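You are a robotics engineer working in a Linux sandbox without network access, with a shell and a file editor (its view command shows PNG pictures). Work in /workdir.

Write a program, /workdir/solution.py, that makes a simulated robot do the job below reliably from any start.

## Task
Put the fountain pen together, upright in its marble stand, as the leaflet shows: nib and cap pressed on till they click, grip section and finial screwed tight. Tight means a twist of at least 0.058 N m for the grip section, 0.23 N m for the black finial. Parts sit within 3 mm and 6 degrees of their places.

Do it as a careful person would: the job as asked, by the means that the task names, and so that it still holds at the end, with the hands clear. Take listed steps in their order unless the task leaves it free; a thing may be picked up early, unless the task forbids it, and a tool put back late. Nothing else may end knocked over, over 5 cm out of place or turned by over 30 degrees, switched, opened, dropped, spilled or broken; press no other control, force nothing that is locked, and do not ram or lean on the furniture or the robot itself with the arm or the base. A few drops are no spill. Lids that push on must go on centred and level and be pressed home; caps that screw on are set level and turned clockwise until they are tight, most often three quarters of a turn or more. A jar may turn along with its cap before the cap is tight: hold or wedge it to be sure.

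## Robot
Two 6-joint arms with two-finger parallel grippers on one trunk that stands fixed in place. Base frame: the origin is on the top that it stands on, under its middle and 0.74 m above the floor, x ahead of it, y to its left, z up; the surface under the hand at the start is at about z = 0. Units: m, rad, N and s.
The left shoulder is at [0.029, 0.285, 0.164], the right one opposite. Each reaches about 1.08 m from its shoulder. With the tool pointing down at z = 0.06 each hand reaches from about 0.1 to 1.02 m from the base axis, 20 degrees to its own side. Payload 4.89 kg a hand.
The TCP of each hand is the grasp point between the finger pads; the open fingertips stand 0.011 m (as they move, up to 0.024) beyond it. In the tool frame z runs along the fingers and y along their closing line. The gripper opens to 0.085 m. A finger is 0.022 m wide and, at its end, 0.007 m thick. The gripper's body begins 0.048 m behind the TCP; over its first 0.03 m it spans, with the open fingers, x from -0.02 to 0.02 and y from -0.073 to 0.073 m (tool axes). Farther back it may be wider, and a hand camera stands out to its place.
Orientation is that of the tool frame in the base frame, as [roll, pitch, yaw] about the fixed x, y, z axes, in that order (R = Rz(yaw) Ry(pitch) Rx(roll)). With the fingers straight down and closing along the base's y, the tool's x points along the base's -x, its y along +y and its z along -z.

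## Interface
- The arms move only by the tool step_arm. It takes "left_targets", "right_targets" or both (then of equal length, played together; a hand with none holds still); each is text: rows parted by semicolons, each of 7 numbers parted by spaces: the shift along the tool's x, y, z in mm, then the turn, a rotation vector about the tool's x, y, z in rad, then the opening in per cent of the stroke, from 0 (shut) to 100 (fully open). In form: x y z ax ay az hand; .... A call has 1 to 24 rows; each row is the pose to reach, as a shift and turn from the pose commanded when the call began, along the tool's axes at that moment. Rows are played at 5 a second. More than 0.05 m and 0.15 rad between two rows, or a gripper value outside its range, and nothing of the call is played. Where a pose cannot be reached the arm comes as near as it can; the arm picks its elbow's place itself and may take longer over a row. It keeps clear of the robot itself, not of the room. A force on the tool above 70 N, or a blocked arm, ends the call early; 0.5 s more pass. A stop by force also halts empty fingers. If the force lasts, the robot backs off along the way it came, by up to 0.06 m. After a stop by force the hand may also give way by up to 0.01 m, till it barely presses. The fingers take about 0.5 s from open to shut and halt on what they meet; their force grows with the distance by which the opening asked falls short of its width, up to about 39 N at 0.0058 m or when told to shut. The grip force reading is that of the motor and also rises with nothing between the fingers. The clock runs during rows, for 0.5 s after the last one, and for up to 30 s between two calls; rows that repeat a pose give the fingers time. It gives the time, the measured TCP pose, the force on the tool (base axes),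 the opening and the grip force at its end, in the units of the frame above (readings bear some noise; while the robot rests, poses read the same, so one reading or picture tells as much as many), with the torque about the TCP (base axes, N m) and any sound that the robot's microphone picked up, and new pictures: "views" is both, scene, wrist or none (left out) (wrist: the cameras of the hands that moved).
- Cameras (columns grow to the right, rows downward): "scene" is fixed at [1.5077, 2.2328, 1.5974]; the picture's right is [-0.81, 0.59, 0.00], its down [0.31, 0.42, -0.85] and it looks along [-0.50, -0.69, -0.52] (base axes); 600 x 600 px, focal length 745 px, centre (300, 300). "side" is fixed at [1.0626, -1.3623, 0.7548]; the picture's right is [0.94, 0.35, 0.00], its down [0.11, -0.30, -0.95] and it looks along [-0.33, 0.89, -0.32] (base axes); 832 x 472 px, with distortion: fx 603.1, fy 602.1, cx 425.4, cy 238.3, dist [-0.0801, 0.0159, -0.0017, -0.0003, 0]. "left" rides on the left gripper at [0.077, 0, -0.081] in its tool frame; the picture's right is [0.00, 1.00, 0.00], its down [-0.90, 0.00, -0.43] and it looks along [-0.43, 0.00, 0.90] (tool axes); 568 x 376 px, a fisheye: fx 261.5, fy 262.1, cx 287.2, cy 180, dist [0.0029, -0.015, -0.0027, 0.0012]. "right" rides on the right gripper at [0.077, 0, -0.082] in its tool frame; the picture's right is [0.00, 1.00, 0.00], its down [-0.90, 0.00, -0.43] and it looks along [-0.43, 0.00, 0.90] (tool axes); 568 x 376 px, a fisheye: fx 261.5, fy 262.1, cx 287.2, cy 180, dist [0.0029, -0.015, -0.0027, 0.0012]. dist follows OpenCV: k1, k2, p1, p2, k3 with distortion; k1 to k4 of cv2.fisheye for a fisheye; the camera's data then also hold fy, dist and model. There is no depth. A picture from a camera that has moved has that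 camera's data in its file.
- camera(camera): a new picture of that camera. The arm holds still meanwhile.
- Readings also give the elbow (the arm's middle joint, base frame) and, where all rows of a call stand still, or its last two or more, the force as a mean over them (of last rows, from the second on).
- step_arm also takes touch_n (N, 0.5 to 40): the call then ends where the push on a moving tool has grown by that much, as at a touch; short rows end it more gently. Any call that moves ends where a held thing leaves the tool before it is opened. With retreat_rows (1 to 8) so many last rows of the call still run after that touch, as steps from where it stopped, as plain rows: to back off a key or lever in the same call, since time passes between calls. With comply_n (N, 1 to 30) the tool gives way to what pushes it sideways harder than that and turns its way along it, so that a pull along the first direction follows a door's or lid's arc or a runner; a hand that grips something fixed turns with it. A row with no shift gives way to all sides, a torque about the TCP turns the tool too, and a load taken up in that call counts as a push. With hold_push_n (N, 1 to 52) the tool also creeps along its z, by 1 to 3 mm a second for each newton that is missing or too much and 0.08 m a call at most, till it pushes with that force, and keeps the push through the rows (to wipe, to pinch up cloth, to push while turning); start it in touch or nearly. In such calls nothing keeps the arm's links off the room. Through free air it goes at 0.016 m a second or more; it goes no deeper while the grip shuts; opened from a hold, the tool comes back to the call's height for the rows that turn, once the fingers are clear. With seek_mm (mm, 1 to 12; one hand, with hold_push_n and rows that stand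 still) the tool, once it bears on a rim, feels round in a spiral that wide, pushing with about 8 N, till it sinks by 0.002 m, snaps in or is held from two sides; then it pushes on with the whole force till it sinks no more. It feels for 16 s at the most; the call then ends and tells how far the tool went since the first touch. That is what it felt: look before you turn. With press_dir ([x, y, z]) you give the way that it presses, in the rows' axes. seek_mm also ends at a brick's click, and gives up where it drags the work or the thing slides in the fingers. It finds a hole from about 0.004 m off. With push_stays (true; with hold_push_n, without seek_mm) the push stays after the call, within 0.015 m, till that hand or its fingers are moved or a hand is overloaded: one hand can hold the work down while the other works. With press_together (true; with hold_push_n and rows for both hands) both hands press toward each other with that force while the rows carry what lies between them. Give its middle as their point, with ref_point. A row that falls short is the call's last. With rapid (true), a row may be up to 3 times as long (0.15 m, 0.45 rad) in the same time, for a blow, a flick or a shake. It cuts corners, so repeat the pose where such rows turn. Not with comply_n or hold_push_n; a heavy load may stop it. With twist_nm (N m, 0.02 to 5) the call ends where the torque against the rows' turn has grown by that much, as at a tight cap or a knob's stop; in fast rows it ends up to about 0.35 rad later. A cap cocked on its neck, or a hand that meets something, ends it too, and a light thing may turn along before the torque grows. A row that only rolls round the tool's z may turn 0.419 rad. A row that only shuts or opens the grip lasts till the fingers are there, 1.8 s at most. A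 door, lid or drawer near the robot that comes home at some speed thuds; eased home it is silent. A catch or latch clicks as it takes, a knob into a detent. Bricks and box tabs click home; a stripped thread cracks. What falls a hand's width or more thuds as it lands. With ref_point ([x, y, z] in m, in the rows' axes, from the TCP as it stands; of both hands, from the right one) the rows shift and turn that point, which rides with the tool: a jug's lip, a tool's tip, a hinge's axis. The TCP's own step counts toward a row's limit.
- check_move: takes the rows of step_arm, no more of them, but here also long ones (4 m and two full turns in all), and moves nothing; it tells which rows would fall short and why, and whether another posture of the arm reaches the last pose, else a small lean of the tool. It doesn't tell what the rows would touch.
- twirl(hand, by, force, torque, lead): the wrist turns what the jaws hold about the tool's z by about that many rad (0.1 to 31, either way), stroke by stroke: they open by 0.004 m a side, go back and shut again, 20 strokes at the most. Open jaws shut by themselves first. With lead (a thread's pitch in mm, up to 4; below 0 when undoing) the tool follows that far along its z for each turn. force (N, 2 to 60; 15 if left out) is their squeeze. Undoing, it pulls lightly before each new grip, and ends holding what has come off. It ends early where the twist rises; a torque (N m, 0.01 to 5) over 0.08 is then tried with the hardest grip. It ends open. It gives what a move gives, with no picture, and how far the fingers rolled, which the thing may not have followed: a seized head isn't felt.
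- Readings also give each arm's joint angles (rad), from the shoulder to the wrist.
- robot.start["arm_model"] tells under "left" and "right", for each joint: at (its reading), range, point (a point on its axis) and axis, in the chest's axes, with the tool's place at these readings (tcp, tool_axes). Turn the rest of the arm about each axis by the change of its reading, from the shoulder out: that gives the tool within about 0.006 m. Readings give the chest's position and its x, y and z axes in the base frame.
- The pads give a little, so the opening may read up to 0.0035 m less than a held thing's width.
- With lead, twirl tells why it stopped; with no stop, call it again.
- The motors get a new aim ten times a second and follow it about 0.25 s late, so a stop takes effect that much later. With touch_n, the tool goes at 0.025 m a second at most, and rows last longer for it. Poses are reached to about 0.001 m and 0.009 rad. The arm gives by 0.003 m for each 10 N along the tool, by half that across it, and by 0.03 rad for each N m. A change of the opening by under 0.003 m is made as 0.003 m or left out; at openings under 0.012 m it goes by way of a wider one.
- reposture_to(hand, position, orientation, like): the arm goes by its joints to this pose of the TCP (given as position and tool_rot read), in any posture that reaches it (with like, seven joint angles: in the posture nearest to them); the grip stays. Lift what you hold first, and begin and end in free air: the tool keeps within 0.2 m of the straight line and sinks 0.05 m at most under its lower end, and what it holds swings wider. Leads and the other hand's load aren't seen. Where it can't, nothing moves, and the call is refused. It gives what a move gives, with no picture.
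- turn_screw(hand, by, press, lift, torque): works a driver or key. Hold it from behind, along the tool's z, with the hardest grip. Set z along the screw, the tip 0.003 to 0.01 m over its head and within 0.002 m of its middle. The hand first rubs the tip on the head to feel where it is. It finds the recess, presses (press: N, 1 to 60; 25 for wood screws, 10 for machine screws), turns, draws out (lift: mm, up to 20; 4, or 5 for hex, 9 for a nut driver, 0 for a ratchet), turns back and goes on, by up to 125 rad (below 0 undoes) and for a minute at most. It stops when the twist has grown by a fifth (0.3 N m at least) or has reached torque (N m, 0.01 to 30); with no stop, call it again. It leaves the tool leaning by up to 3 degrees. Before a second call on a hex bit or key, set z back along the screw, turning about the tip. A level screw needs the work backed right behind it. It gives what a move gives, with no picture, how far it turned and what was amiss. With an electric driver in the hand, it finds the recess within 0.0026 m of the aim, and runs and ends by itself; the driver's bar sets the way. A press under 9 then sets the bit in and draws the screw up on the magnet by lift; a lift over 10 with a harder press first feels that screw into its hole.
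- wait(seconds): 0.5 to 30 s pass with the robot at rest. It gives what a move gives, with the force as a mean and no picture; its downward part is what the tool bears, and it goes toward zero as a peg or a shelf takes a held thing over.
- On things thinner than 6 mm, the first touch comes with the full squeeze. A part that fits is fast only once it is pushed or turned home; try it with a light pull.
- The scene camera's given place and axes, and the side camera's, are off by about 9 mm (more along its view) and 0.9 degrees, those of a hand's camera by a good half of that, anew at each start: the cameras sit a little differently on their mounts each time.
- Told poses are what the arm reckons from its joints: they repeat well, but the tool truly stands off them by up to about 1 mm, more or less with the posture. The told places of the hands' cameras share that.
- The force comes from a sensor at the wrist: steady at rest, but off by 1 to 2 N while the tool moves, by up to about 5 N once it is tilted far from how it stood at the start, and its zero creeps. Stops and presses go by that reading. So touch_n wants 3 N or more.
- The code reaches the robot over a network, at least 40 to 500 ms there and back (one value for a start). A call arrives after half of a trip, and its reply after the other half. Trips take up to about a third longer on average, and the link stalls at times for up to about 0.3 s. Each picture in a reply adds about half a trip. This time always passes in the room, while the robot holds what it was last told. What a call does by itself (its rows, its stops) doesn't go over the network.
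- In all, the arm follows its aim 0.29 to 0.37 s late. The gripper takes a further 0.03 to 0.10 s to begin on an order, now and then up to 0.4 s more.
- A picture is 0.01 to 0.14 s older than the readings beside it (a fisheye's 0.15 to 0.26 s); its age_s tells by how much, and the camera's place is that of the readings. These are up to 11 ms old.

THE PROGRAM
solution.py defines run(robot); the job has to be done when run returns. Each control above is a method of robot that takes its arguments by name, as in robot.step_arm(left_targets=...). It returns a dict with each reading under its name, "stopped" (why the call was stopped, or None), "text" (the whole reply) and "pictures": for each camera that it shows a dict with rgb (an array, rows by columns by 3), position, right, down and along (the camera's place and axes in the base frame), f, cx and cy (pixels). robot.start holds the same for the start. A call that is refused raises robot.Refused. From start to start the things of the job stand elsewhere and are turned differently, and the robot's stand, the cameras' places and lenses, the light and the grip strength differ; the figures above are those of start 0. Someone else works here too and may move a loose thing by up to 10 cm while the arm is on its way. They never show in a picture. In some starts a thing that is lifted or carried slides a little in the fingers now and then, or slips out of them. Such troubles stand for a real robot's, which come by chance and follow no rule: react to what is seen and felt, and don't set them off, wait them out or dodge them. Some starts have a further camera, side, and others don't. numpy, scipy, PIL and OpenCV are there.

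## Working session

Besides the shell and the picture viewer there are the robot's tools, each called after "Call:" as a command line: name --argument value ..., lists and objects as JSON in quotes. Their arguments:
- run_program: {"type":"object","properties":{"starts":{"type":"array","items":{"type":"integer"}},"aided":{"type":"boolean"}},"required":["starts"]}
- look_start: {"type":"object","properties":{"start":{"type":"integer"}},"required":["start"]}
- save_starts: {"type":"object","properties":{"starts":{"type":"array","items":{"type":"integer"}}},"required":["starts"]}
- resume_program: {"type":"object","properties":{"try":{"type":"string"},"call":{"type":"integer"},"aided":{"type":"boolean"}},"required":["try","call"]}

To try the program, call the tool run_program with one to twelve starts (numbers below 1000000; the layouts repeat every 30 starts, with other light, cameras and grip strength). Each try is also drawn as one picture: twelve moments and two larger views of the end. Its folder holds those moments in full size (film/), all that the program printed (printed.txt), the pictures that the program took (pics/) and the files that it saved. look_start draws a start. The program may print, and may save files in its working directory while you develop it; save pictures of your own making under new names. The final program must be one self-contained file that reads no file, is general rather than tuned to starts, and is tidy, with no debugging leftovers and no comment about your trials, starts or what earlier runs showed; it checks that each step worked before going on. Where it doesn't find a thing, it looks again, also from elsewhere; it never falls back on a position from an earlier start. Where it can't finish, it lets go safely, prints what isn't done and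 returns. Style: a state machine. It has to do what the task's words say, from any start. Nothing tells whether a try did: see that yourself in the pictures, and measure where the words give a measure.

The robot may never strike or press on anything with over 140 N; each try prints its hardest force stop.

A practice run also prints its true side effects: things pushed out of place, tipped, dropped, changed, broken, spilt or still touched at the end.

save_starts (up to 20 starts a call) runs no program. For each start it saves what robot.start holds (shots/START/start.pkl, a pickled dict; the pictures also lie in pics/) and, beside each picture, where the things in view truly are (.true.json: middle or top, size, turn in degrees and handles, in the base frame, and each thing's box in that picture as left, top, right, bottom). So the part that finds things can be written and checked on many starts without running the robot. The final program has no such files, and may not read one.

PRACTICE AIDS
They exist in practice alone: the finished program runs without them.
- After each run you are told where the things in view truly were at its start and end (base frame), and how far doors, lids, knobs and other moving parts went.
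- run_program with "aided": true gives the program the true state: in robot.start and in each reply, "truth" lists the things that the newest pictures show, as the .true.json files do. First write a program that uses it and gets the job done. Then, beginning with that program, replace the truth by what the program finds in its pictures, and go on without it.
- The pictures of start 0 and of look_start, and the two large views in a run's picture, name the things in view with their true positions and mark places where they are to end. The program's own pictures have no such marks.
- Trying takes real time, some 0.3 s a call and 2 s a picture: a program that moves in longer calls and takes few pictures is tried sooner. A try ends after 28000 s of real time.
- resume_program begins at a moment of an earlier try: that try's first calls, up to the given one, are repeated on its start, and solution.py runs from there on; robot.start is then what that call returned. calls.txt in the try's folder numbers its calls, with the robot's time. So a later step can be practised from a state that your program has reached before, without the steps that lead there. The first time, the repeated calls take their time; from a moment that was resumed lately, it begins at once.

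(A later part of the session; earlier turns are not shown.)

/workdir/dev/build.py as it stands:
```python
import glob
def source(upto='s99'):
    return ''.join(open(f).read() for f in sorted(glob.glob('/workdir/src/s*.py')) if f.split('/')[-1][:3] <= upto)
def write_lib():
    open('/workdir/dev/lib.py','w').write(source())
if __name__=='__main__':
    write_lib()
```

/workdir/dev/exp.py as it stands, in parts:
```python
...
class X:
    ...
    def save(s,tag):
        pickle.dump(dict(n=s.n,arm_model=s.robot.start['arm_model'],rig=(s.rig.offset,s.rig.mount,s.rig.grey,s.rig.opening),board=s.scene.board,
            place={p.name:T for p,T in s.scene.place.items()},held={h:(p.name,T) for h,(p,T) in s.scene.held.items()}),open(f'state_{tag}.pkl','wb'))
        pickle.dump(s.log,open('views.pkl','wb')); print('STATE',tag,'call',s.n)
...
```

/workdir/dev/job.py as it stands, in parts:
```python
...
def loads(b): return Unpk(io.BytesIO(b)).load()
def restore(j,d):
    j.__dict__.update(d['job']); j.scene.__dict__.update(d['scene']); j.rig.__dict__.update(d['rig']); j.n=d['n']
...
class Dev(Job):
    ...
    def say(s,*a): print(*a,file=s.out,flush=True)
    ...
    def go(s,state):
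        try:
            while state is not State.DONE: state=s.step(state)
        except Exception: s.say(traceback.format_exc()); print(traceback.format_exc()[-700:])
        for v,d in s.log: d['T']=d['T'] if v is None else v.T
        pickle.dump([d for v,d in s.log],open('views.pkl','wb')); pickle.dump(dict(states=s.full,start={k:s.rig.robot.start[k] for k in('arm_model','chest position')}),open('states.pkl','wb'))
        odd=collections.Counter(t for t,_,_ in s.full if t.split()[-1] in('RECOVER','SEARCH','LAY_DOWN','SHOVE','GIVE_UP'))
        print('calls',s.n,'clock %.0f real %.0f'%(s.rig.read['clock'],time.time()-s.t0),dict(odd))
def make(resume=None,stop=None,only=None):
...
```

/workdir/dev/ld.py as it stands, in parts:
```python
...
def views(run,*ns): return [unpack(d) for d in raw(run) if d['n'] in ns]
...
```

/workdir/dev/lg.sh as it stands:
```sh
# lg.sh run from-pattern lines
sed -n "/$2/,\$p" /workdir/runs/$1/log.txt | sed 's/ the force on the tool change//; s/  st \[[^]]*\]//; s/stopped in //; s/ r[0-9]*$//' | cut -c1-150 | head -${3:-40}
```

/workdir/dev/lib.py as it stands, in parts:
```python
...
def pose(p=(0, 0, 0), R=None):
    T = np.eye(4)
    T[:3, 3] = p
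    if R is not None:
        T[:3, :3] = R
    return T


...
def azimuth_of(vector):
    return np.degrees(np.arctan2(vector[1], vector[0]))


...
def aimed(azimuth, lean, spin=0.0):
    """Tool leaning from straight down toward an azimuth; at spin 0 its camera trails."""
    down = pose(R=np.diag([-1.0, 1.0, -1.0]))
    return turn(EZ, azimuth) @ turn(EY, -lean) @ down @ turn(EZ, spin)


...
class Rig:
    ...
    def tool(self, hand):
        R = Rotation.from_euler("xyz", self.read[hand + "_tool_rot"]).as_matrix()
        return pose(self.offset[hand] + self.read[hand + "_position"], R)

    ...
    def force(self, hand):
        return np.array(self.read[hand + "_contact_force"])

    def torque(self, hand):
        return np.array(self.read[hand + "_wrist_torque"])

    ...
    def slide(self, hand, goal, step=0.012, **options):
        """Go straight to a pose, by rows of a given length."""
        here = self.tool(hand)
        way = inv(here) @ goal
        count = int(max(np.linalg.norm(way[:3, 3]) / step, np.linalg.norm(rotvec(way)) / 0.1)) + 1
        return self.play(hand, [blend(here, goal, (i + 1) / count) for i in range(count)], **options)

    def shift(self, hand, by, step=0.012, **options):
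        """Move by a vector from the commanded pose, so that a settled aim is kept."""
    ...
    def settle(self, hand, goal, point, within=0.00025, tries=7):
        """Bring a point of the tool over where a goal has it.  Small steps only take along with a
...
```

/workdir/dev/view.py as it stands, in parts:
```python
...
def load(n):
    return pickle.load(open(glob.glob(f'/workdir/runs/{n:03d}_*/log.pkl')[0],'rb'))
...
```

```bash
cd /workdir; bash dev/lg.sh 032_start11 "^clip FACE" 46; bash dev/lg.sh 032_start6 "^nial FIND" 24; cat > tmp/y2.py <<'E'
import pickle,sys,glob
run=sys.argv[1]; a,b=int(sys.argv[2]),int(sys.argv[3])
V=pickle.load(open(glob.glob(f'/workdir/runs/{run}/views.pkl')[0],'rb'))
for d in V:
    if a<=d['n']<=b:
        t={t['name']:t for t in d['truth'] or []}
        print(d['n'],d['hand'][0],d['tag'],' '.join('%s=%s'%(n[-4:],t[n]['yaw']) for n in('pen barrel','grip section','gold nib','teal pen cap','pocket clip','black finial') if n in t))
E
python tmp/y2.py 032_start11 425 490;  python tmp/y2.py 032_start6 425 475
```

```text
clip FACE #413 t885
  fit #421 0.88/117 all 0.81 [  0.4   0.1 161.2] tilt 0.3 spin 152 TRUE z122 t0 y-207.0
clip FACE #435 t948
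  fit #439 0.89/84 all 0.81 [  0.2  -0.1 161.4] tilt 0.4 spin -0 TRUE z122 t0 y1.0
clip NEXT #439 t956
nial FIND #439 t956
  seen nial 0.91(1)
nial PICK #443 t968
  grasp left 3.0 (0.0, 0.0, 0.003, 0.011) open 27
  w18.0
nial CARRY #449 t978
nial ALIGN #453 t1001
  fit #455 0.79/45 all 0.80 [ -0.5   1.  190.4] tilt 0.9 spin 20 dhold [-0.2  0.1  0.2] 1 st [ 0.4 -0.2] TRUE z190 t0 y-183.0
nial ALIGN #457 t1004
  fit #459 0.78/44 all 0.82 [ -0.2   0.2 179.3] tilt 0.2 spin 20 dhold [ 0.2 -0.1  0.1] 0 st [ 0.1 -0.1] TRUE z179 t1 y-183.0
nial INSERT #466 t1012
nial VERIFY #469 t1016
  fit #471 0.84/84 all 0.71 [ -0.2  -0.  172.6] tilt 0.5 spin 20 TRUE z173 t0 y-183.0
nial HOLD #471 t1016
  fit #478 0.76/86 all 0.73 [ -0.   -0.  172.8] tilt 0.2 spin 20 TRUE z173 t0 y-183.0
nial SCREW #481 t1046
  fit #483 0.68/82 all 0.64 [ -1.2  -0.4 172.5] tilt 0.1 spin 20 TRUE z173 t0 y-183.0
nial SCREW #503 t1089
  fit #505 0.73/88 all 0.63 [ -0.2  -0.1 170.6] tilt 0.4 spin -0 TRUE z171 t0 y-263.0
nial SCREW #527 t1133
  fit #529 0.59/72 all 0.59 [  0.2  -0.  166.9] tilt 0.5 spin 0 TRUE z169 t0 y16.0
  #543 row 5 (right hand): the torque grew by the amount  F[1.7, 0.8, 0.6] T[-0.03, -0.14, -0.09] w18.0
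nial TIGHTEN #544 t1165
  #545 row 20 (right hand): the torque grew by the amoun  F[-0.1, 0.0, 0.5] T[0.16, -0.14, -0.07] w18.0
nial FACE #550 t1179
  fit #554 0.88/106 all 0.79 [ -0.2   0.4 162. ] tilt 0.4 spin 14 TRUE z122 t0 y14.0
nial FACE #562 t1207
  fit #565 0.86/141 all 0.78 [ -0.1   0.3 162. ] tilt 0.1 spin 0 TRUE z122 t0 y0.0
nial NEXT #565 t1209
 FINISH #565 t1209
nial FIND #431 t900
  seen nial 0.90(0)
nial PICK #437 t919
  grasp left 3.0 (0.0, 0.0, 0.003, 0.011) open 27
  w18.5
nial CARRY #444 t935
nial ALIGN #447 t945
  fit #449 0.76/64 all 0.83 [  1.    0.5 189.2] tilt 0.2 spin 0 dhold [ 0.6  0.5 -0.6] 0 st [-0.2  0.4] TRUE z189 t0 y49.0
nial ALIGN #451 t950
  fit #453 0.82/63 all 0.84 [  0.1  -0.1 179.8] tilt 0.6 spin -0 dhold [-0.   0.   0.2] 0 st [ 0.  -0.2] TRUE z180 t0 y49.0
nial INSERT #454 t952
nial VERIFY #457 t957
  fit #459 0.63/84 all 0.75 [  0.    0.2 172.8] tilt 0.3 spin -0 TRUE z173 t0 y49.0
nial HOLD #459 t957
  fit #466 0.72/79 all 0.80 [ -0.1   0.2 173. ] tilt 0.2 spin -0 TRUE z173 t0 y49.0
nial SCREW #469 t986
  fit #471 0.56/66 all 0.68 [  0.    0.1 172.9] tilt 0.6 spin 0 TRUE z173 t0 y49.0
nial SCREW #493 t1032
  fit #495 0.68/79 all 0.73 [ -0.5   0.9 170.3] tilt 0.0 spin 0 TRUE z171 t0 y-32.0
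nial SCREW #517 t1079
  fit #519 0.65/78 all 0.68 [  0.1   0.2 167.1] tilt 0.9 spin 0 TRUE z168 t0 y-112.0
  #530 row 5 (left hand): the torque grew by the amount   F[0.5, -0.6, -0.6] T[0.07, 0.05, -0.03] w18.1
nial TIGHTEN #531 t1110
  #532 row 22 (left hand): the torque grew by the amount  F[-0.9, -0.1, 0.2] T[0.02, -0.02, -0.24] w18.1
438 l clip FACE rrel=136.0 tion=-30.0  nib=88.0  cap=-147.0 clip=91.0 nial=-113.0
439 r clip FACE rrel=136.0 tion=-30.0  nib=88.0  cap=-147.0 clip=91.0 nial=-113.0
441 l nial FIND rrel=136.0 tion=-30.0  nib=88.0  cap=-147.0 clip=91.0 nial=-113.0
443 l nial FIND rrel=136.0 tion=-30.0  nib=88.0  cap=-147.0 clip=91.0 nial=-113.0
445 l nial PICK rrel=136.0 tion=-30.0  nib=88.0  cap=-147.0 clip=91.0 nial=-113.0
454 l nial ALIGN rrel=136.0 tion=-30.0  nib=88.0  cap=-147.0 clip=91.0 nial=-93.0
455 r nial ALIGN rrel=136.0 tion=-30.0  nib=88.0  cap=-147.0 clip=91.0 nial=-93.0
458 l nial ALIGN rrel=136.0 tion=-30.0  nib=88.0  cap=-147.0 clip=91.0 nial=-93.0
459 r nial ALIGN rrel=136.0 tion=-30.0  nib=88.0  cap=-147.0 clip=91.0 nial=-93.0
470 l nial VERIFY rrel=132.0 tion=-24.0  nib=94.0  cap=-140.0 clip=117.0 nial=-93.0
471 r nial VERIFY rrel=132.0 tion=-24.0  nib=94.0  cap=-140.0 clip=117.0 nial=-93.0
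477 l nial HOLD rrel=132.0 tion=-24.0  nib=94.0  cap=-140.0 clip=117.0 nial=-93.0
478 r nial HOLD rrel=132.0 tion=-24.0  nib=94.0  cap=-140.0 clip=117.0 nial=-93.0
482 l nial SCREW rrel=132.0 tion=-24.0  nib=94.0  cap=-140.0 clip=117.0 nial=-93.0
483 r nial SCREW rrel=132.0 tion=-24.0  nib=94.0  cap=-140.0 clip=117.0 nial=-93.0
430 l clip FACE rrel=-150.0 tion=68.0  nib=87.0  cap=-23.0 clip=90.0 nial=139.0
431 r clip FACE rrel=-150.0 tion=68.0  nib=87.0  cap=-23.0 clip=90.0 nial=139.0
435 l nial FIND rrel=-150.0 tion=68.0  nib=87.0  cap=-23.0 clip=90.0 nial=139.0
437 l nial FIND rrel=-150.0 tion=68.0  nib=87.0  cap=-23.0 clip=90.0 nial=139.0
440 l nial PICK rrel=-150.0 tion=68.0  nib=87.0  cap=-23.0 clip=90.0 nial=139.0
448 l nial ALIGN rrel=-150.0 tion=68.0  nib=87.0  cap=-23.0 clip=90.0 nial=139.0
449 r nial ALIGN rrel=-150.0 tion=68.0  nib=87.0  cap=-23.0 clip=90.0 nial=139.0
452 l nial ALIGN rrel=-150.0 tion=68.0  nib=87.0  cap=-23.0 clip=90.0 nial=139.0
453 r nial ALIGN rrel=-150.0 tion=68.0  nib=87.0  cap=-23.0 clip=90.0 nial=139.0
458 l nial VERIFY rrel=-150.0 tion=68.0  nib=87.0  cap=-23.0 clip=102.0 nial=139.0
459 r nial VERIFY rrel=-150.0 tion=68.0  nib=87.0  cap=-23.0 clip=102.0 nial=139.0
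465 l nial HOLD rrel=-150.0 tion=68.0  nib=87.0  cap=-23.0 clip=102.0 nial=139.0
466 r nial HOLD rrel=-150.0 tion=68.0  nib=87.0  cap=-23.0 clip=102.0 nial=139.0
470 l nial SCREW rrel=-150.0 tion=68.0  nib=87.0  cap=-23.0 clip=99.0 nial=139.0
471 r nial SCREW rrel=-150.0 tion=68.0  nib=87.0  cap=-23.0 clip=99.0 nial=139.0
```

```bash
cd /workdir; cat > dev/rel.py <<'E'
"""relative yaws over a run: grip-barrel, nib-grip, cap-grip, clip-cap, finial-cap"""
import pickle,sys,glob
def w(a): return (a+180)%360-180
for run in sys.argv[1:]:
    V=pickle.load(open(glob.glob(f'/workdir/runs/{run}/views.pkl')[0],'rb')); cur={}; print(run)
    for a,b,start in (('grip section','pen barrel','tion VERIFY'),('gold nib','grip section','nib FACE'),('teal pen cap','grip section','cap PRESS'),('pocket clip','teal pen cap','clip VERIFY'),('black finial','teal pen cap','nial VERIFY')):
        on=False; last=None; out=[]
        for d in V:
            on=on or d['tag']==start
            t={t['name']:t for t in d['truth'] or []}
            if on and a in t and b in t:
                k=w(t[a]['yaw']-t[b]['yaw'])
                if last is None or abs(w(k-last))>1.5: out.append('%s#%d %.0f'%(d['tag'],d['n'],k)); last=k
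        print('   ',a[-4:],' | '.join(out))
E
python dev/rel.py 032_start1 032_start6 032_start7 032_start11 032_start16 032_start29 031_start22
```

```text
032_start1
    tion tion VERIFY#149 -35 | tion SCREW#186 -86 | nib FIND#215 -36
     nib nib FACE#266 -5
     cap cap PRESS#318 70
    clip clip VERIFY#356 -74
    nial nial VERIFY#388 -113 | nial SCREW#422 165 | nial SCREW#446 84 | nial FACE#476 -114
032_start6
    tion tion VERIFY#152 -146 | tion SCREW#186 162 | nib FIND#218 -142
     nib nib FACE#284 18
     cap cap PRESS#344 -91
    clip clip VERIFY#407 -157 | clip FACE#430 113 | nial VERIFY#458 125 | nial SCREW#470 122
    nial nial VERIFY#458 162 | nial SCREW#494 81 | nial SCREW#518 1 | nial FACE#540 162
032_start7
    tion tion VERIFY#140 -93 | tion SCREW#177 -145 | nib FIND#203 -97
     nib nib FACE#284 173
     cap cap PRESS#344 32
    clip clip VERIFY#384 151 | clip FACE#405 143
    nial nial VERIFY#434 -106 | nial SCREW#470 174 | nial SCREW#492 95 | nial FACE#520 -103
032_start11
    tion tion VERIFY#169 -163 | tion SCREW#203 146 | nib FIND#235 -167 | nial VERIFY#470 -156
     nib nib FACE#281 119
     cap cap PRESS#351 -116
    clip clip VERIFY#412 27 | clip FACE#438 -122 | nial VERIFY#470 -103
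    nial nial VERIFY#470 47 | nial SCREW#504 -33 | nial SCREW#528 -114 | nial FACE#553 52
032_start16
    tion tion VERIFY#156 -105 | tion SCREW#191 -159 | nib FIND#223 -108
     nib nib FACE#268 0
     cap cap PRESS#328 -180
    clip clip VERIFY#369 -165 | clip FACE#386 -177 | clip FACE#401 -174
    nial nial VERIFY#436 40 | nial SCREW#473 -40 | nial SCREW#494 -121 | nial FACE#521 43
032_start29
    tion tion VERIFY#157 165 | tion SCREW#197 113 | nib FIND#224 164
     nib nib FACE#284 64
     cap cap PRESS#334 51
    clip clip VERIFY#378 11 | clip FACE#399 7
    nial nial VERIFY#433 144 | nial SCREW#463 64 | nial SCREW#487 -16 | nial FACE#513 145
031_start22
    tion tion VERIFY#157 120 | tion SCREW#195 34 | nib FIND#224 123
     nib nib FACE#277 -125
     cap cap PRESS#328 -168
    clip clip VERIFY#366 -72 | clip FACE#388 45 | nial SCREW#428 41
    nial nial VERIFY#417 71 | nial SCREW#452 -9 | nial SCREW#470 -90 | nial FACE#493 64
```

```bash
cd /workdir; sed -n 455,472p runs/032_start11/calls.txt; cat > solution.py <<'E'
exec(open('/workdir/dev/job.py').read())
def run(robot):
    D=pickle.load(open('/workdir/runs/032_start11/states.pkl','rb'))
    for k,v in D['start'].items(): robot.start.setdefault(k,v)
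    j=Dev(robot,lambda j,state: state is State.HOLD)
    state,d=loads([b for t,n,b in D['states'] if n==457][0]); restore(j,d)
    call=j.rig.call
    def watched(name,**k):
        r=call(name,**k)
        if name=='step_arm':
            h='left' if 'left_targets' in k else 'right'
            t={t['name']:t for t in robot.camera(camera='right')['truth']}
            print(j.n,h,k[h+'_targets'].split(';')[-1],len(k[h+'_targets'].split(';')),r[h+'_position'],'F',r[h+'_contact_force'],'T',r[h+'_wrist_torque'],r['stopped'],r.get('heard'),
              ' '.join('%s=%s/%s'%(n[-4:],t[n]['yaw'],t[n]['tilt']) for n in('pen barrel','grip section','teal pen cap','pocket clip','black finial') if n in t),t['black finial']['centre'],t['teal pen cap']['centre'])
        return r
    j.rig.call=watched
    j.go(state)
E
```

```text
455 1000.9 s camera
456 1003.1 s step_arm
457 1004.4 s step_arm
458 1004.5 s camera
459 1004.6 s camera
460 1006.8 s step_arm
461 1007.7 s step_arm
462 1008.6 s step_arm
463 1009.5 s step_arm
464 1010.4 s step_arm
465 1011.3 s step_arm
466 1012.2 s step_arm
467 1013.5 s step_arm
468 1014.8 s step_arm
469 1016.5 s step_arm
470 1016.5 s camera
471 1016.7 s camera
472 1023.0 s step_arm
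```

Call:
resume_program --try "032_start11" --call 457 --aided true

```text
start 11: the program ran to its end; ended at 1017 s after 22 calls; force stops 0; side effects: none; picture: runs/033_start11/film.png
truly, at the start (base frame, m): pen barrel middle [0.545, -0.22, 0.053], turned 90.0 degrees; ink cartridge middle [0.545, -0.3, 0.05], turned 90.0 degrees; gold band middle [0.445, -0.22, 0.024], turned 90.0 degrees; pocket clip middle [0.537, -0.118, 0.018], turned -72.0 degrees; grip section middle [0.611, -0.074, 0.016], turned 42.0 degrees; gold nib middle [0.362, -0.244, 0.014], turned 42.0 degrees; teal pen cap middle [0.531, 0.204, 0.019], turned 57.0 degrees; black finial middle [0.48, 0.191, 0.018], turned -113.0 degrees; marble pen stand middle [0.455, -0.1, 0.035], turned 90.0 degrees; fountain pen leaflet middle [0.189, -0.1, 0.133], turned 90.0 degrees; fountain pen board middle [0.465, -0.1, 0.03], turned 90.0 degrees
truly, at the end (base frame, m): pen barrel middle [0.455, -0.1, 0.075], turned 136.0 degrees; ink cartridge middle [0.454, -0.099, 0.084], turned 137.0 degrees; gold band middle [0.454, -0.1, 0.104], turned 137.0 degrees; pocket clip middle [0.457, -0.1, 0.154], turned 91.0 degrees; grip section middle [0.455, -0.1, 0.121], turned -30.0 degrees; gold nib middle [0.455, -0.1, 0.146], turned 88.0 degrees; teal pen cap middle [0.455, -0.1, 0.145], turned -146.0 degrees; black finial middle [0.455, -0.1, 0.191], turned -93.0 degrees; marble pen stand middle [0.455, -0.1, 0.035], turned 90.0 degrees; fountain pen board middle [0.465, -0.1, 0.03], turned 90.0 degrees; fountain pen leaflet middle [0.189, -0.098, 0.133], turned 90.0 degrees
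460 left 0.39 0.24 2.40 0.0042 -0.0039 0.0019 0.0 1 [0.4565, -0.1, 0.2129] F [-1.9, 0.6, -0.2] T [-0.04, -0.28, 0.0] None None rrel=136.0/0 tion=-30.0/0  cap=-147.0/0 clip=91.0/0 nial=-93.0/2 [0.455, -0.1, 0.195] [0.455, -0.1, 0.145]
461 left 0.39 0.23 -1.91 -0.0029 0.0021 0.0019 0.0 1 [0.457, -0.1009, 0.2139] F [-1.9, 0.5, -0.3] T [-0.04, -0.25, -0.01] None None rrel=136.0/0 tion=-30.0/0  cap=-147.0/0 clip=91.0/0 nial=-93.0/2 [0.456, -0.101, 0.196] [0.455, -0.1, 0.145]
462 left -0.18 -0.56 1.11 -0.0032 0.0021 -0.0071 0.0 1 [0.4575, -0.0997, 0.2133] F [-2.2, 0.2, -0.5] T [0.01, -0.34, 0.0] None None rrel=136.0/0 tion=-30.0/0  cap=-147.0/0 clip=91.0/0 nial=-93.0/1 [0.456, -0.1, 0.195] [0.455, -0.1, 0.145]
463 left -0.52 0.71 -1.48 0.0042 -0.0039 0.0019 0.0 1 [0.4565, -0.1001, 0.215] F [-1.1, 0.2, -0.2] T [-0.01, -0.14, -0.04] None None rrel=136.0/0 tion=-30.0/0  cap=-147.0/0 clip=91.0/0 nial=-93.0/2 [0.455, -0.1, 0.197] [0.455, -0.1, 0.145]
464 left 0.48 0.14 2.19 -0.0029 0.0011 0.0019 0.0 1 [0.4572, -0.1015, 0.2127] F [-1.6, 0.5, 0.2] T [-0.03, -0.22, -0.03] None None rrel=136.0/0 tion=-30.0/0  cap=-147.0/0 clip=91.0/0 nial=-93.0/2 [0.456, -0.101, 0.195] [0.455, -0.1, 0.145]
465 left -0.56 -1.12 -2.08 -0.0029 0.0011 0.0019 0.0 1 [0.4567, -0.1003, 0.2149] F [-1.5, 0.4, 0.0] T [0.0, -0.22, -0.02] None None rrel=136.0/0 tion=-30.0/0  cap=-147.0/0 clip=91.0/0 nial=-93.0/1 [0.455, -0.1, 0.197] [0.455, -0.1, 0.145]
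466 left 0.11 -0.03 6.70 0.0000 0.0000 0.0000 0.0 4 [0.4563, -0.1001, 0.2085] F [-1.1, 0.2, 2.4] T [-0.03, -0.18, -0.02] None None rrel=136.0/0 tion=-30.0/0  cap=-146.0/0 clip=91.0/0 nial=-93.0/0 [0.455, -0.1, 0.191] [0.455, -0.1, 0.145]
467 left 0.00 0.00 0.00 0.0000 0.0000 0.0000 31.5 2 [0.4563, -0.1001, 0.2079] F [-1.4, 0.9, -1.2] T [-0.08, -0.19, -0.02] None None rrel=136.0/0 tion=-30.0/0  cap=-146.0/0 clip=91.0/0 nial=-93.0/0 [0.455, -0.1, 0.191] [0.455, -0.1, 0.145]
468 left -0.00 0.00 -50.00 0.0000 0.0000 0.0000 31.5 5 [0.4573, -0.0997, 0.2578] F [-1.6, 0.7, -0.5] T [-0.1, -0.22, -0.05] None None rrel=136.0/0 tion=-30.0/0  cap=-146.0/0 clip=91.0/0 nial=-93.0/0 [0.455, -0.1, 0.191] [0.455, -0.1, 0.145]
DEV STOP nial HOLD
calls 470 clock 1017 real 34 {}
```

```bash
cd /workdir; cat > solution.py <<'E'
def run(robot):
    def show(r,h='left'):
        t={t['name']:t for t in robot.camera(camera='right')['truth']}
        print(r[h+'_position'],r[h+'_tool_rot'],'F',r[h+'_contact_force'],'T',r[h+'_wrist_torque'],r.get('stopped'),r.get('heard'),
              ' '.join('%s=%s/%s'%(n[-4:],t[n]['yaw'],t[n]['tilt']) for n in('pen barrel','grip section','teal pen cap','pocket clip','black finial') if n in t),t['black finial']['centre'],t['teal pen cap']['centre'])
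    show(robot.start)
    show(robot.step_arm(left_targets='0 0 0 0 0 0 31.5;0 0 0 0 0 0 31.5'))
    show(robot.step_arm(left_targets='0 0 -10 0 0 0 31.5;0 0 -20 0 0 0 31.5'))
E
```

```text
(no output)
```

Call:
resume_program --try "032_start11" --call 467 --aided true

```text
start 11: the program ran to its end; ended at 1016 s after 5 calls; force stops 0; side effects: none; picture: runs/034_start11/film.png
truly, at the start (base frame, m): pen barrel middle [0.545, -0.22, 0.053], turned 90.0 degrees; ink cartridge middle [0.545, -0.3, 0.05], turned 90.0 degrees; gold band middle [0.445, -0.22, 0.024], turned 90.0 degrees; pocket clip middle [0.537, -0.118, 0.018], turned -72.0 degrees; grip section middle [0.611, -0.074, 0.016], turned 42.0 degrees; gold nib middle [0.362, -0.244, 0.014], turned 42.0 degrees; teal pen cap middle [0.531, 0.204, 0.019], turned 57.0 degrees; black finial middle [0.48, 0.191, 0.018], turned -113.0 degrees; marble pen stand middle [0.455, -0.1, 0.035], turned 90.0 degrees; fountain pen leaflet middle [0.189, -0.1, 0.133], turned 90.0 degrees; fountain pen board middle [0.465, -0.1, 0.03], turned 90.0 degrees
truly, at the end (base frame, m): pen barrel middle [0.455, -0.1, 0.075], turned 132.0 degrees; gold band middle [0.454, -0.1, 0.104], turned 135.0 degrees; pocket clip middle [0.457, -0.099, 0.154], turned 117.0 degrees; teal pen cap middle [0.455, -0.1, 0.145], turned -140.0 degrees; black finial middle [0.455, -0.1, 0.191], turned -93.0 degrees; marble pen stand middle [0.455, -0.1, 0.035], turned 90.0 degrees; fountain pen board middle [0.465, -0.1, 0.03], turned 90.0 degrees; fountain pen leaflet middle [0.189, -0.098, 0.133], turned 90.0 degrees
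[0.4573, -0.1, 0.2089] [3.14, 0.023, -0.173] F [-1.7, -0.1, 2.4] T [-0.08, -0.23, -0.01] None None rrel=132.0/0  cap=-140.0/0 clip=117.0/0 nial=-93.0/0 [0.456, -0.099, 0.191] [0.456, -0.099, 0.145]
[0.4575, -0.0998, 0.2077] [3.14, 0.023, -0.173] F [-1.6, 0.7, -0.6] T [-0.06, -0.23, -0.02] None None rrel=132.0/0  cap=-140.0/0 clip=117.0/0 nial=-93.0/0 [0.455, -0.1, 0.191] [0.455, -0.1, 0.145]
[0.4573, -0.0999, 0.2276] [3.14, 0.023, -0.173] F [-2.1, 0.4, -1.1] T [-0.03, -0.28, -0.03] None None rrel=132.0/0  cap=-140.0/0 clip=117.0/0 nial=-93.0/0 [0.455, -0.1, 0.191] [0.455, -0.1, 0.145]
```

```bash
cd /workdir; cat > solution.py <<'E'
def run(robot):
    def show(r,h='left'):
        t={t['name']:t for t in robot.camera(camera='right')['truth']}
        print(r[h+'_position'],r[h+'_tool_rot'],'F',r[h+'_contact_force'],'T',r[h+'_wrist_torque'],r.get('stopped'),r.get('heard'),
              ' '.join('%s=%s/%s'%(n[-4:],t[n]['yaw'],t[n]['tilt']) for n in('pen barrel','grip section','teal pen cap','pocket clip','black finial') if n in t),t['black finial']['centre'],t['black finial']['foot_top_z'],t['teal pen cap']['centre'])
    show(robot.start)
    for i in range(6):
        show(robot.step_arm(left_targets='0 0 1.15 0 0 0 0'))
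    show(robot.step_arm(left_targets='0 0 0 0 0 0 31.5;0 0 0 0 0 0 31.5'))
    print(robot.camera(camera='right')['truth'])
E
```

```text
(no output)
```

Call:
resume_program --try "032_start11" --call 466 --aided true

```text
start 11: the program ran to its end; ended at 1020 s after 16 calls; force stops 0; side effects: none; picture: runs/035_start11/film.png
truly, at the start (base frame, m): pen barrel middle [0.545, -0.22, 0.053], turned 90.0 degrees; ink cartridge middle [0.545, -0.3, 0.05], turned 90.0 degrees; gold band middle [0.445, -0.22, 0.024], turned 90.0 degrees; pocket clip middle [0.537, -0.118, 0.018], turned -72.0 degrees; grip section middle [0.611, -0.074, 0.016], turned 42.0 degrees; gold nib middle [0.362, -0.244, 0.014], turned 42.0 degrees; teal pen cap middle [0.531, 0.204, 0.019], turned 57.0 degrees; black finial middle [0.48, 0.191, 0.018], turned -113.0 degrees; marble pen stand middle [0.455, -0.1, 0.035], turned 90.0 degrees; fountain pen leaflet middle [0.189, -0.1, 0.133], turned 90.0 degrees; fountain pen board middle [0.465, -0.1, 0.03], turned 90.0 degrees
truly, at the end (base frame, m): pen barrel middle [0.455, -0.1, 0.075], turned 132.0 degrees; gold band middle [0.455, -0.1, 0.104], turned 136.0 degrees; pocket clip middle [0.457, -0.099, 0.154], turned 121.0 degrees; teal pen cap middle [0.455, -0.1, 0.145], turned -140.0 degrees; black finial middle [0.455, -0.1, 0.191], turned -93.0 degrees; marble pen stand middle [0.455, -0.1, 0.035], turned 90.0 degrees; fountain pen board middle [0.465, -0.1, 0.03], turned 90.0 degrees; fountain pen leaflet middle [0.189, -0.098, 0.133], turned 90.0 degrees
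.0/0 nial=-93.0/2 [0.456, -0.099, 0.194] [0.184, 0.203] [0.455, -0.1, 0.145]
[0.4574, -0.0999, 0.2105] [-3.14, 0.025, -0.173] F [-1.8, 0.3, -0.2] T [0.0, -0.24, -0.01] None None rrel=132.0/0  cap=-140.0/0 clip=121.0/0 nial=-93.0/2 [0.456, -0.099, 0.193] [0.183, 0.202] [0.456, -0.1, 0.145]
[0.4573, -0.0997, 0.2091] [3.14, 0.023, -0.173] F [-1.1, 0.2, -0.7] T [-0.18, -0.2, -0.01] None None rrel=132.0/0  cap=-140.0/0 clip=121.0/0 nial=-93.0/0 [0.456, -0.099, 0.191] [0.182, 0.2] [0.456, -0.099, 0.146]
[0.4575, -0.0998, 0.2087] [-3.141, 0.023, -0.173] F [-1.3, 0.8, 1.6] T [-0.2, -0.2, -0.01] None None rrel=132.0/0  cap=-140.0/0 clip=121.0/0 nial=-93.0/0 [0.456, -0.1, 0.191] [0.182, 0.2] [0.456, -0.1, 0.145]
[0.4571, -0.0993, 0.2086] [3.138, 0.021, -0.173] F [-1.2, -0.5, 4.4] T [-0.19, -0.23, -0.01] None None rrel=132.0/0  cap=-140.0/0 clip=121.0/0 nial=-93.0/0 [0.456, -0.099, 0.191] [0.182, 0.2] [0.456, -0.099, 0.145]
[0.4574, -0.0998, 0.2086] [-3.142, 0.023, -0.173] F [-1.9, 0.7, 6.9] T [-0.14, -0.22, -0.02] None None rrel=132.0/0  cap=-140.0/0 clip=121.0/0 nial=-93.0/0 [0.456, -0.099, 0.191] [0.182, 0.2] [0.456, -0.1, 0.145]
[0.4574, -0.0999, 0.2087] [-3.142, 0.023, -0.173] F [-2.1, 1.1, 0.0] T [-0.13, -0.31, -0.01] None None rrel=132.0/0  cap=-140.0/0 clip=121.0/0 nial=-93.0/0 [0.455, -0.1, 0.191] [0.182, 0.2] [0.455, -0.1, 0.145]
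[{'name': 'pen barrel', 'centre': [0.455, -0.1, 0.075], 'size': [0.016, 0.016, 0.079], 'yaw': 132.0, 'tilt': 0, 'foot_top_z': [0.035, 0.114]}, {'name': 'gold band', 'centre': [0.455, -0.1, 0.104], 'size': [0.02, 0.02, 0.006], 'yaw': 136.0, 'tilt': 0, 'foot_top_z': [0.101, 0.107]}, {'name': 'pocket clip', 'centre': [0.457, -0.099, 0.154], 'size': [0.02, 0.023, 0.045], 'yaw': 121.0, 'tilt': 0, 'foot_top_z': [0.131, 0.176]}, {'name': 'teal pen cap', 'centre': [0.455, -0.1, 0.145], 'size': [0.02, 0.02, 0.076], 'yaw': -140.0, 'tilt': 0, 'foot_top_z': [0.107, 0.183]}, {'name': 'black finial', 'centre': [0.455, -0.1, 0.191], 'size': [0.018, 0.018, 0.018], 'yaw': -93.0, 'tilt': 0, 'foot_top_z': [0.182, 0.2]}, {'name': 'marble pen stand', 'centre': [0.455, -0.1, 0.035], 'size': [0.1, 0.08, 0.052], 'yaw': 90.0, 'tilt': 0, 'foot_top_z': [0.009, 0.061]}, {'name': 'fountain pen board', 'centre': [0.465, -0.1, 0.03], 'size': [0.76, 0.36, 0.059], 'yaw': 90.0, 'tilt': 0, 'foot_top_z': [0.0, 0.059]}, {'name': 'fountain pen leaflet', 'centre': [0.189, -0.098, 0.133], 'size': [0.42, 0.193, 0.265], 'yaw': 90.0, 'tilt': 0, 'foot_top_z': [0.0, 0.265]}]
```

```bash
cd /workdir; head -4 runs/035_start11/printed.txt | cut -c1-300
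```

```text
[0.4573, -0.0998, 0.2127] [-3.14, 0.025, -0.173] F [-1.5, 0.2, 0.2] T [0.0, -0.2, -0.01] None None rrel=136.0/0  cap=-147.0/0 clip=91.0/0 nial=-93.0/2 [0.456, -0.099, 0.195] [0.185, 0.204] [0.455, -0.1, 0.145]
[0.4574, -0.0997, 0.2115] [-3.14, 0.023, -0.173] F [-1.9, 0.4, -0.4] T [-0.02, -0.25, -0.01] None None rrel=136.0/0  cap=-147.0/0 clip=91.0/0 nial=-93.0/2 [0.456, -0.099, 0.194] [0.184, 0.203] [0.455, -0.1, 0.145]
[0.4574, -0.0999, 0.2105] [-3.14, 0.025, -0.173] F [-1.8, 0.3, -0.2] T [0.0, -0.24, -0.01] None None rrel=132.0/0  cap=-140.0/0 clip=121.0/0 nial=-93.0/2 [0.456, -0.099, 0.193] [0.183, 0.202] [0.456, -0.1, 0.145]
[0.4573, -0.0997, 0.2091] [3.14, 0.023, -0.173] F [-1.1, 0.2, -0.7] T [-0.18, -0.2, -0.01] None None rrel=132.0/0  cap=-140.0/0 clip=121.0/0 nial=-93.0/0 [0.456, -0.099, 0.191] [0.182, 0.2] [0.456, -0.099, 0.146]
```

```bash
cd /workdir; ls pics tmp | head -80; ls runs | head -60
```

```text
pics:

tmp:
V5.pkl
V6.pkl
V6r.pkl
a.png
b.png
b1.py
clip117_-60.png
clip117_60.png
clip25.pkl
clip297_-60.png
clip297_60.png
clip4.pkl
cm.pkl
e.py
g106.png
g1_0.txt
g1_1.txt
g1a.txt
g1b.txt
g286.png
mon.txt
montage.py
n-110.png
n-70.png
n110.png
n70.png
s56.pkl
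surveys.pkl
y2.py
003_start4
004_start0
005_start0
006_start20
007_start0
008_start0
008_start20
009_start13
009_start19
009_start21
009_start25
009_start4
009_start8
010_start0
011_start0
012_start0
013_start0
014_start0
015_start0
016_start0
017_start0
018_start0
019_start0
020_start0
021_start0
022_start0
023_start0
024_start0
025_start0
026_start0
027_start21
027_start25
027_start29
027_start4
028_start29
029_start0
030_start0
031_start1
031_start13
031_start22
031_start7
032_start1
032_start11
032_start13
032_start16
032_start19
032_start29
032_start6
032_start7
033_start11
034_start11
035_start11
```

```bash
cd /workdir; for r in 003_start4 004_start0 005_start0; do echo $r; ls runs/$r/pics | tr '\n' ' '; echo; done; ls start0/pics
```

```text
003_start4
000_left.json 000_left.png 000_right.json 000_right.png 000_scene.json 000_scene.png 000_side.json 000_side.png 
004_start0
000_left.json 000_left.png 000_right.json 000_right.png 000_scene.json 000_scene.png 000_side.json 000_side.png 005_left.json 005_left.png 007_left.json 007_left.png 010_left.json 010_left.png 012_left.json 012_left.png 014_left.json 014_left.png 016_left.json 016_left.png 019_left.json 019_left.png 021_left.json 021_left.png 023_left.json 023_left.png 025_left.json 025_left.png 028_left.json 028_left.png 030_left.json 030_left.png 032_left.json 032_left.png 
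005_start0
000_left.json 000_left.png 000_right.json 000_right.png 000_scene.json 000_scene.png 000_side.json 000_side.png 005_left.json 005_left.png 008_left.json 008_left.png 010_left.json 010_left.png 012_left.json 012_left.png 016_left.json 016_left.png 018_left.json 018_left.png 020_left.json 020_left.png 023_left.json 023_left.png 024_right.json 024_right.png 026_left.json 026_left.png 027_right.json 027_right.png 029_left.json 029_left.png 030_right.json 030_right.png 033_left.json 033_left.png 034_right.json 034_right.png 036_left.json 036_left.png 037_right.json 037_right.png 039_left.json 039_left.png 040_right.json 040_right.png 043_left.json 043_left.png 044_right.json 044_right.png 052_left.json 052_left.png 058_left.json 058_left.png 063_left.json 063_left.png 068_left.json 068_left.png 074_left.json 074_left.png 080_left.json 080_left.png 086_left.json 086_left.png 091_left.json 091_left.png 
000_left.json
000_left.png
000_right.json
000_right.png
000_scene.json
000_scene.png
000_side.json
000_side.png
```

```bash
cd /workdir; python - <<'E'
from PIL import Image
import glob
fs=[f'runs/004_start0/pics/{n:03d}_left.png' for n in (5,7,10,12,14,16,19,21,23,25,28,30)]
W=Image.new('RGB',(4*284,3*188))
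for i,f in enumerate(fs): W.paste(Image.open(f).resize((284,188)),((i%4)*284,(i//4)*188))
W.save('tmp/a.png')
E
```

```text
(no output)
```

View /workdir/tmp/a.png

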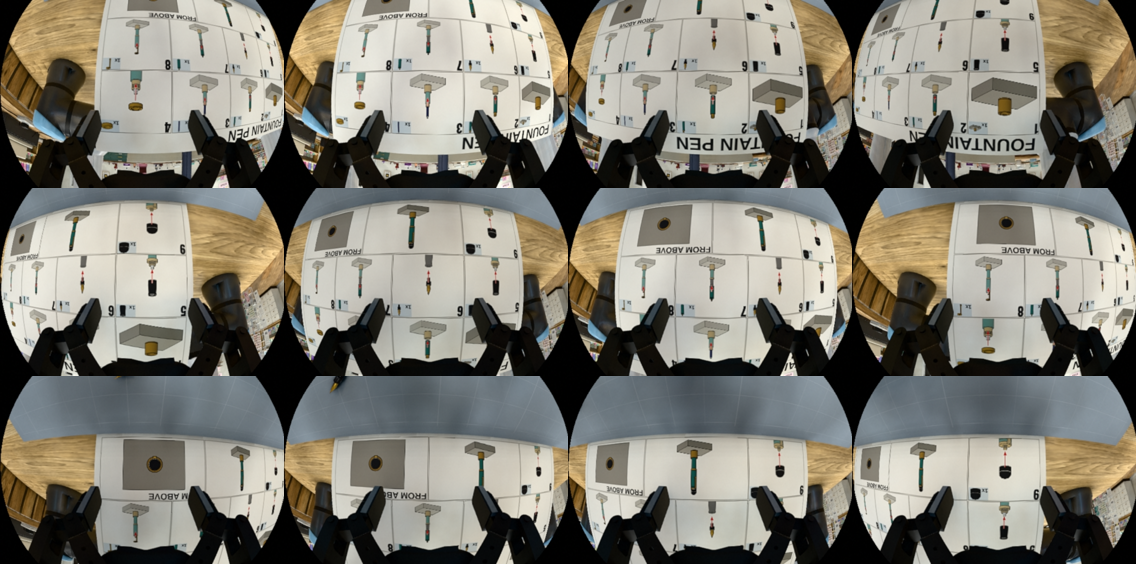

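```bash
cd /workdir; cat > solution.py <<'E'
exec(open('/workdir/dev/job.py').read())
COUNTERHOLD[FINIAL]=COUNTERHOLD[GRIP]
_stroke=Dev.stroke
def stroke(s,hand,part,degrees,pace,twist):
    r=_stroke(s,hand,part,degrees,pace,twist)
    t={}
    for h in HANDS: t.update({t['name']:t for t in s.rig.robot.camera(camera=h)['truth']})
    s.say('  stroke',degrees,pace,twist,np.round(r),' '.join('%s=%s'%(n[-4:],t[n]['yaw']) for n in('pen barrel','grip section','teal pen cap','pocket clip','black finial') if n in t))
    return r
Dev.stroke=stroke
run=make(resume=('032_start11',471),stop=lambda j,state: state is State.FACE)
E
```

```text
(no output)
```

Call:
resume_program --try "032_start11" --call 471 --aided true

```text
start 11: the program ran to its end; ended at 1302 s after 172 calls; force stops 0; side effects: none; picture: runs/036_start11/film.png
truly, at the start (base frame, m): pen barrel middle [0.545, -0.22, 0.053], turned 90.0 degrees; ink cartridge middle [0.545, -0.3, 0.05], turned 90.0 degrees; gold band middle [0.445, -0.22, 0.024], turned 90.0 degrees; pocket clip middle [0.537, -0.118, 0.018], turned -72.0 degrees; grip section middle [0.611, -0.074, 0.016], turned 42.0 degrees; gold nib middle [0.362, -0.244, 0.014], turned 42.0 degrees; teal pen cap middle [0.531, 0.204, 0.019], turned 57.0 degrees; black finial middle [0.48, 0.191, 0.018], turned -113.0 degrees; marble pen stand middle [0.455, -0.1, 0.035], turned 90.0 degrees; fountain pen leaflet middle [0.189, -0.1, 0.133], turned 90.0 degrees; fountain pen board middle [0.465, -0.1, 0.03], turned 90.0 degrees
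truly, at the end (base frame, m): pen barrel middle [0.455, -0.1, 0.075], turned 122.0 degrees; gold band middle [0.455, -0.101, 0.104], turned 123.0 degrees; pocket clip middle [0.454, -0.101, 0.154], turned -75.0 degrees; teal pen cap middle [0.455, -0.101, 0.145], turned 37.0 degrees; black finial middle [0.455, -0.101, 0.185], turned 97.0 degrees; marble pen stand middle [0.455, -0.1, 0.035], turned 90.0 degrees; fountain pen board middle [0.465, -0.1, 0.03], turned 90.0 degrees; fountain pen leaflet middle [0.189, -0.098, 0.133], turned 90.0 degrees; green peg stamp middle [0.55, 0.04, -0.211], turned 90.0 degrees; stamp carousel board middle [0.45, -0.1, -0.239], turned 90.0 degrees; brass washer middle [0.56, -0.23, -0.228], turned 90.0 degrees; purple peg stamp middle [0.55, 0.115, -0.211], turned 90.0 degrees; orange peg stamp middle [0.55, 0.19, -0.211], turned 90.0 degrees
DEV STOP nial FACE
calls 593 clock 1302 real 910 {}
```

```bash
cd /workdir; cut -c1-170 runs/036_start11/log.txt
```

```text
nial HOLD #471 t1017 r0
  fit #478 0.75/46 all 0.70 [  0.1   0.1 172.7] tilt 0.4 spin 20  st [-1.1  0.2] TRUE z173 t0 y-183.0
nial SCREW #481 t1044 r30
  fit #483 0.74/12 all 0.59 [ -0.1  -0.9 169.6] tilt 0.2 spin 20  st [ 0.3 -0.5] TRUE z173 t0 y-182.0
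  stroke 160 22 0.1 [160.   0.] rrel=132.0  cap=-140.0 clip=116.0 nial=107.0
  stroke 160 22 0.1 [160.   0.] rrel=132.0  cap=-140.0 clip=116.0 nial=-52.0
  stroke 160 22 0.1 [160.   0.] rrel=132.0  cap=-140.0 clip=116.0 nial=147.0
  stroke 160 22 0.1 [160.   0.] rrel=132.0  cap=-141.0 clip=116.0 nial=-12.0
  stroke 160 22 0.1 [160.   0.] rrel=132.0  cap=-141.0 clip=116.0 nial=-173.0
nial SCREW #501 t1086 r155
  fit #503 0.63/16 all 0.59 [  0.1  -0.4 167.3] tilt 0.1 spin -0  st [ 0.1 -0.1] TRUE z171 t0 y-262.0
  stroke 160 22 0.1 [160.   0.] rrel=132.0  cap=-141.0 clip=116.0 nial=28.0
  stroke 160 22 0.1 [160.   0.] rrel=132.0  cap=-141.0 clip=116.0 nial=-132.0
  stroke 160 22 0.1 [160.   0.] rrel=132.0  cap=-141.0 clip=116.0 nial=67.0
  stroke 160 22 0.1 [160.   0.] rrel=132.0  cap=-141.0 clip=116.0 nial=-93.0
  stroke 160 22 0.1 [160.   0.] rrel=132.0  cap=-141.0 clip=115.0 nial=107.0
nial SCREW #520 t1127 r279
  fit #522 0.91/40 all 0.64 [ -0.3  -0.1 168.2] tilt 0.3 spin 0  st [ 0.1 -0.1] TRUE z169 t0 y17.0
  stroke 160 22 0.1 [160.   0.] rrel=132.0  cap=-141.0 clip=115.0 nial=-53.0
  stroke 160 22 0.1 [160.   0.] rrel=132.0  cap=-141.0 clip=115.0 nial=147.0
  stroke 160 22 0.1 [160.   0.] rrel=132.0  cap=-142.0 clip=115.0 nial=-14.0
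  #538 stopped in row 5 (right hand): the torque grew by the amount  F[0.8, 0.3, 1.3] T[-0.02, 0.11, -0.02] w18.5
  stroke 160 22 0.1 [68.  1.] rrel=132.0  cap=-158.0 clip=99.0 nial=-81.0
nial TIGHTEN #539 t1161 r400
  stroke 60 2.6 0.33 [60.  0.] rrel=132.0  cap=143.0 clip=39.0 nial=-141.0
  stroke 60 2.6 0.28 [60.  0.] rrel=132.0  cap=85.0 clip=-20.0 nial=158.0
  stroke 60 2.6 0.25 [60.  0.] rrel=132.0  cap=27.0 clip=-79.0 nial=98.0
nial SCREW #547 t1197 r517
  fit #549 0.81/21 all 0.60 [  0.1   0.  166.9] tilt 0.1 spin 0  st [-0.1  0.2] TRUE z167 t0 y8.0
  #560 stopped in row 2 (right hand): the torque grew by the amount  F[-0.4, 0.2, 0.5] T[-0.09, -0.1, 0.0] w18.0
  stroke 160 22 0.1 [2. 1.] rrel=132.0  cap=29.0 clip=-78.0 nial=97.0
nial TIGHTEN #561 t1212 r568
  stroke 60 2.6 0.33 [60.  0.] rrel=131.0  cap=-30.0 clip=-137.0 nial=37.0
  stroke 60 2.6 0.28 [60.  0.] rrel=131.0  cap=-88.0 clip=163.0 nial=-23.0
  stroke 60 2.6 0.25 [60.  0.] rrel=131.0  cap=-146.0 clip=104.0 nial=-82.0
nial SCREW #569 t1248 r698
  fit #571 0.89/33 all 0.61 [  0.   -0.2 166.8] tilt 0.6 spin -0  st [ 0.  -0.1] TRUE z167 t0 y-172.0
  #582 stopped in row 2 (right hand): the torque grew by the amount  F[0.9, 0.5, 0.4] T[-0.19, 0.02, -0.11] w18.0
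  stroke 160 22 0.1 [1. 1.] rrel=122.0  cap=-146.0 clip=105.0 nial=-83.0
nial TIGHTEN #583 t1264 r755
  stroke 60 2.6 0.33 [60.  0.] rrel=122.0  cap=155.0 clip=45.0 nial=-143.0
  stroke 60 2.6 0.28 [60.  0.] rrel=122.0  cap=96.0 clip=-15.0 nial=157.0
  stroke 60 2.6 0.25 [60.  0.] rrel=122.0  cap=38.0 clip=-75.0 nial=97.0
STOP
```

```bash
cd /workdir; cat > solution.py <<'E'
exec(open('/workdir/dev/job.py').read())
def run(robot):
    D=pickle.load(open('/workdir/runs/032_start11/states.pkl','rb'))
    for k,v in D['start'].items(): robot.start.setdefault(k,v)
    rig=Rig(robot); h='left'
    def yaws():
        t={t['name']:t for t in robot.camera(camera='right')['truth']}
        return np.array([t[n]['yaw'] for n in('pen barrel','teal pen cap','pocket clip','black finial')]),t['black finial']['tilt'],t['black finial']['foot_top_z'][0]
    R=rig.tool(h)[:3,:3]; R0=aimed(azimuth_of(-R[:,0]),0)[:3,:3]
    for dx,dy,level in [(0.4563,-0.1003,0),(0.4553,-0.1003,0),(0.4563,-0.1012,0),(0.4563,-0.0993,0),(0.4553,-0.1003,1),(0.4563,-0.1003,1),(0.4545,-0.1003,1),(0.4573,-0.0998,0),(0.4573,-0.0998,0)]:
        rig.slide(h,pose([dx,dy,0.2145],R0 if level else R)); rig.settle(h,pose([dx,dy,0.2135],R0 if level else R),np.zeros(3),tries=4)
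        a=yaws(); p=rig.tool(h)[:3,3]; f0=rig.force(h); t0=rig.torque(h)
        rig.shift(h,(0.2079-p[2])*EZ,0.002,touch_n=8)
        b=yaws(); q=rig.tool(h)[:3,3]; f=rig.force(h)-f0; t=rig.torque(h)-t0
        rig.shift(h,0.007*EZ); c=yaws()
        print(level,p*1e3,'->',q*1e3,'F',f,'T',t,'tilt',a[1],b[1],'kick',b[0]-a[0],'up',c[0]-b[0],c[2],rig.heard)
E
```

```text
(no output)
```

Call:
resume_program --try "032_start11" --call 466 --aided true

```text
start 11: the program ran to its end; ended at 1074 s after 85 calls; force stops 0; side effects: fp finial is still touched; picture: runs/037_start11/film.png
truly, at the start (base frame, m): pen barrel middle [0.545, -0.22, 0.053], turned 90.0 degrees; ink cartridge middle [0.545, -0.3, 0.05], turned 90.0 degrees; gold band middle [0.445, -0.22, 0.024], turned 90.0 degrees; pocket clip middle [0.537, -0.118, 0.018], turned -72.0 degrees; grip section middle [0.611, -0.074, 0.016], turned 42.0 degrees; gold nib middle [0.362, -0.244, 0.014], turned 42.0 degrees; teal pen cap middle [0.531, 0.204, 0.019], turned 57.0 degrees; black finial middle [0.48, 0.191, 0.018], turned -113.0 degrees; marble pen stand middle [0.455, -0.1, 0.035], turned 90.0 degrees; fountain pen leaflet middle [0.189, -0.1, 0.133], turned 90.0 degrees; fountain pen board middle [0.465, -0.1, 0.03], turned 90.0 degrees
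truly, at the end (base frame, m): pen barrel middle [0.455, -0.1, 0.081], turned 134.0 degrees; gold band middle [0.455, -0.1, 0.11], turned 136.0 degrees; pocket clip middle [0.458, -0.099, 0.16], turned 89.0 degrees; teal pen cap middle [0.456, -0.099, 0.152], turned -148.0 degrees; black finial middle [0.457, -0.099, 0.198], turned -73.0 degrees; marble pen stand middle [0.455, -0.1, 0.035], turned 90.0 degrees; fountain pen board middle [0.465, -0.1, 0.03], turned 90.0 degrees; fountain pen leaflet middle [0.189, -0.098, 0.133], turned 90.0 degrees
0 [ 455.5 -100.5  215.6] -> [ 456.1 -100.9  212.7] F [ 0.2 -0.6  0.5] T [0.09 0.06 0.02] tilt 0 0 kick [0. 0. 0. 0.] up [0. 0. 0. 0.] 0.189 
0 [ 455.5 -100.2  215.5] -> [ 456.3 -100.7  212. ] F [-0.2  1.2  0.4] T [-0.16  0.01 -0.02] tilt 0 0 kick [0. 0. 0. 0.] up [0. 0. 0. 0.] 0.192 
0 [ 456.6 -101.3  215.8] -> [ 456.7 -101.5  208.6] F [-0.1  0.8  2.4] T [-0.09  0.02  0.03] tilt 0 0 kick [0. 0. 0. 0.] up [0. 0. 0. 0.] 0.188 
0 [456.5 -99.1 214.6] -> [456.5 -99.  208.4] F [-0.7  0.1  1.7] T [-0.01 -0.13 -0.02] tilt 1 1 kick [0. 0. 0. 0.] up [0. 0. 0. 0.] 0.188 
1 [ 454.7 -100.6  215.1] -> [ 455.1 -100.5  208.7] F [ 0.6 -1.4  1.1] T [0.22 0.12 0.  ] tilt 0 0 kick [0. 0. 0. 0.] up [0. 0. 0. 0.] 0.189 
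1 [ 456.2 -101.   215.4] -> [ 456.2 -100.8  208.6] F [ 0.4 -1.   1.7] T [ 0.11  0.05 -0.02] tilt 0 0 kick [0. 0. 0. 0.] up [0. 0. 0. 0.] 0.188 
1 [ 454.5 -100.2  213.4] -> [ 454.2 -100.   208.5] F [-0.2 -0.1  1.6] T [ 0.   -0.03  0.01] tilt 0 0 kick [0. 0. 0. 0.] up [0. 0. 0. 0.] 0.189 
0 [457.4 -99.6 214.3] -> [457.2 -99.7 208.5] F [0.9 0.3 2.9] T [-0.04  0.14 -0.01] tilt 1 1 kick [0. 0. 0. 0.] up [ 0.  0.  0. -1.] 0.188 
0 [457.3 -99.6 213.9] -> [457.3 -99.5 208.5] F [ 0.1 -0.4  2.4] T [0.07 0.   0.01] tilt 1 1 kick [0. 0. 0. 0.] up [0. 0. 0. 0.] 0.188
```

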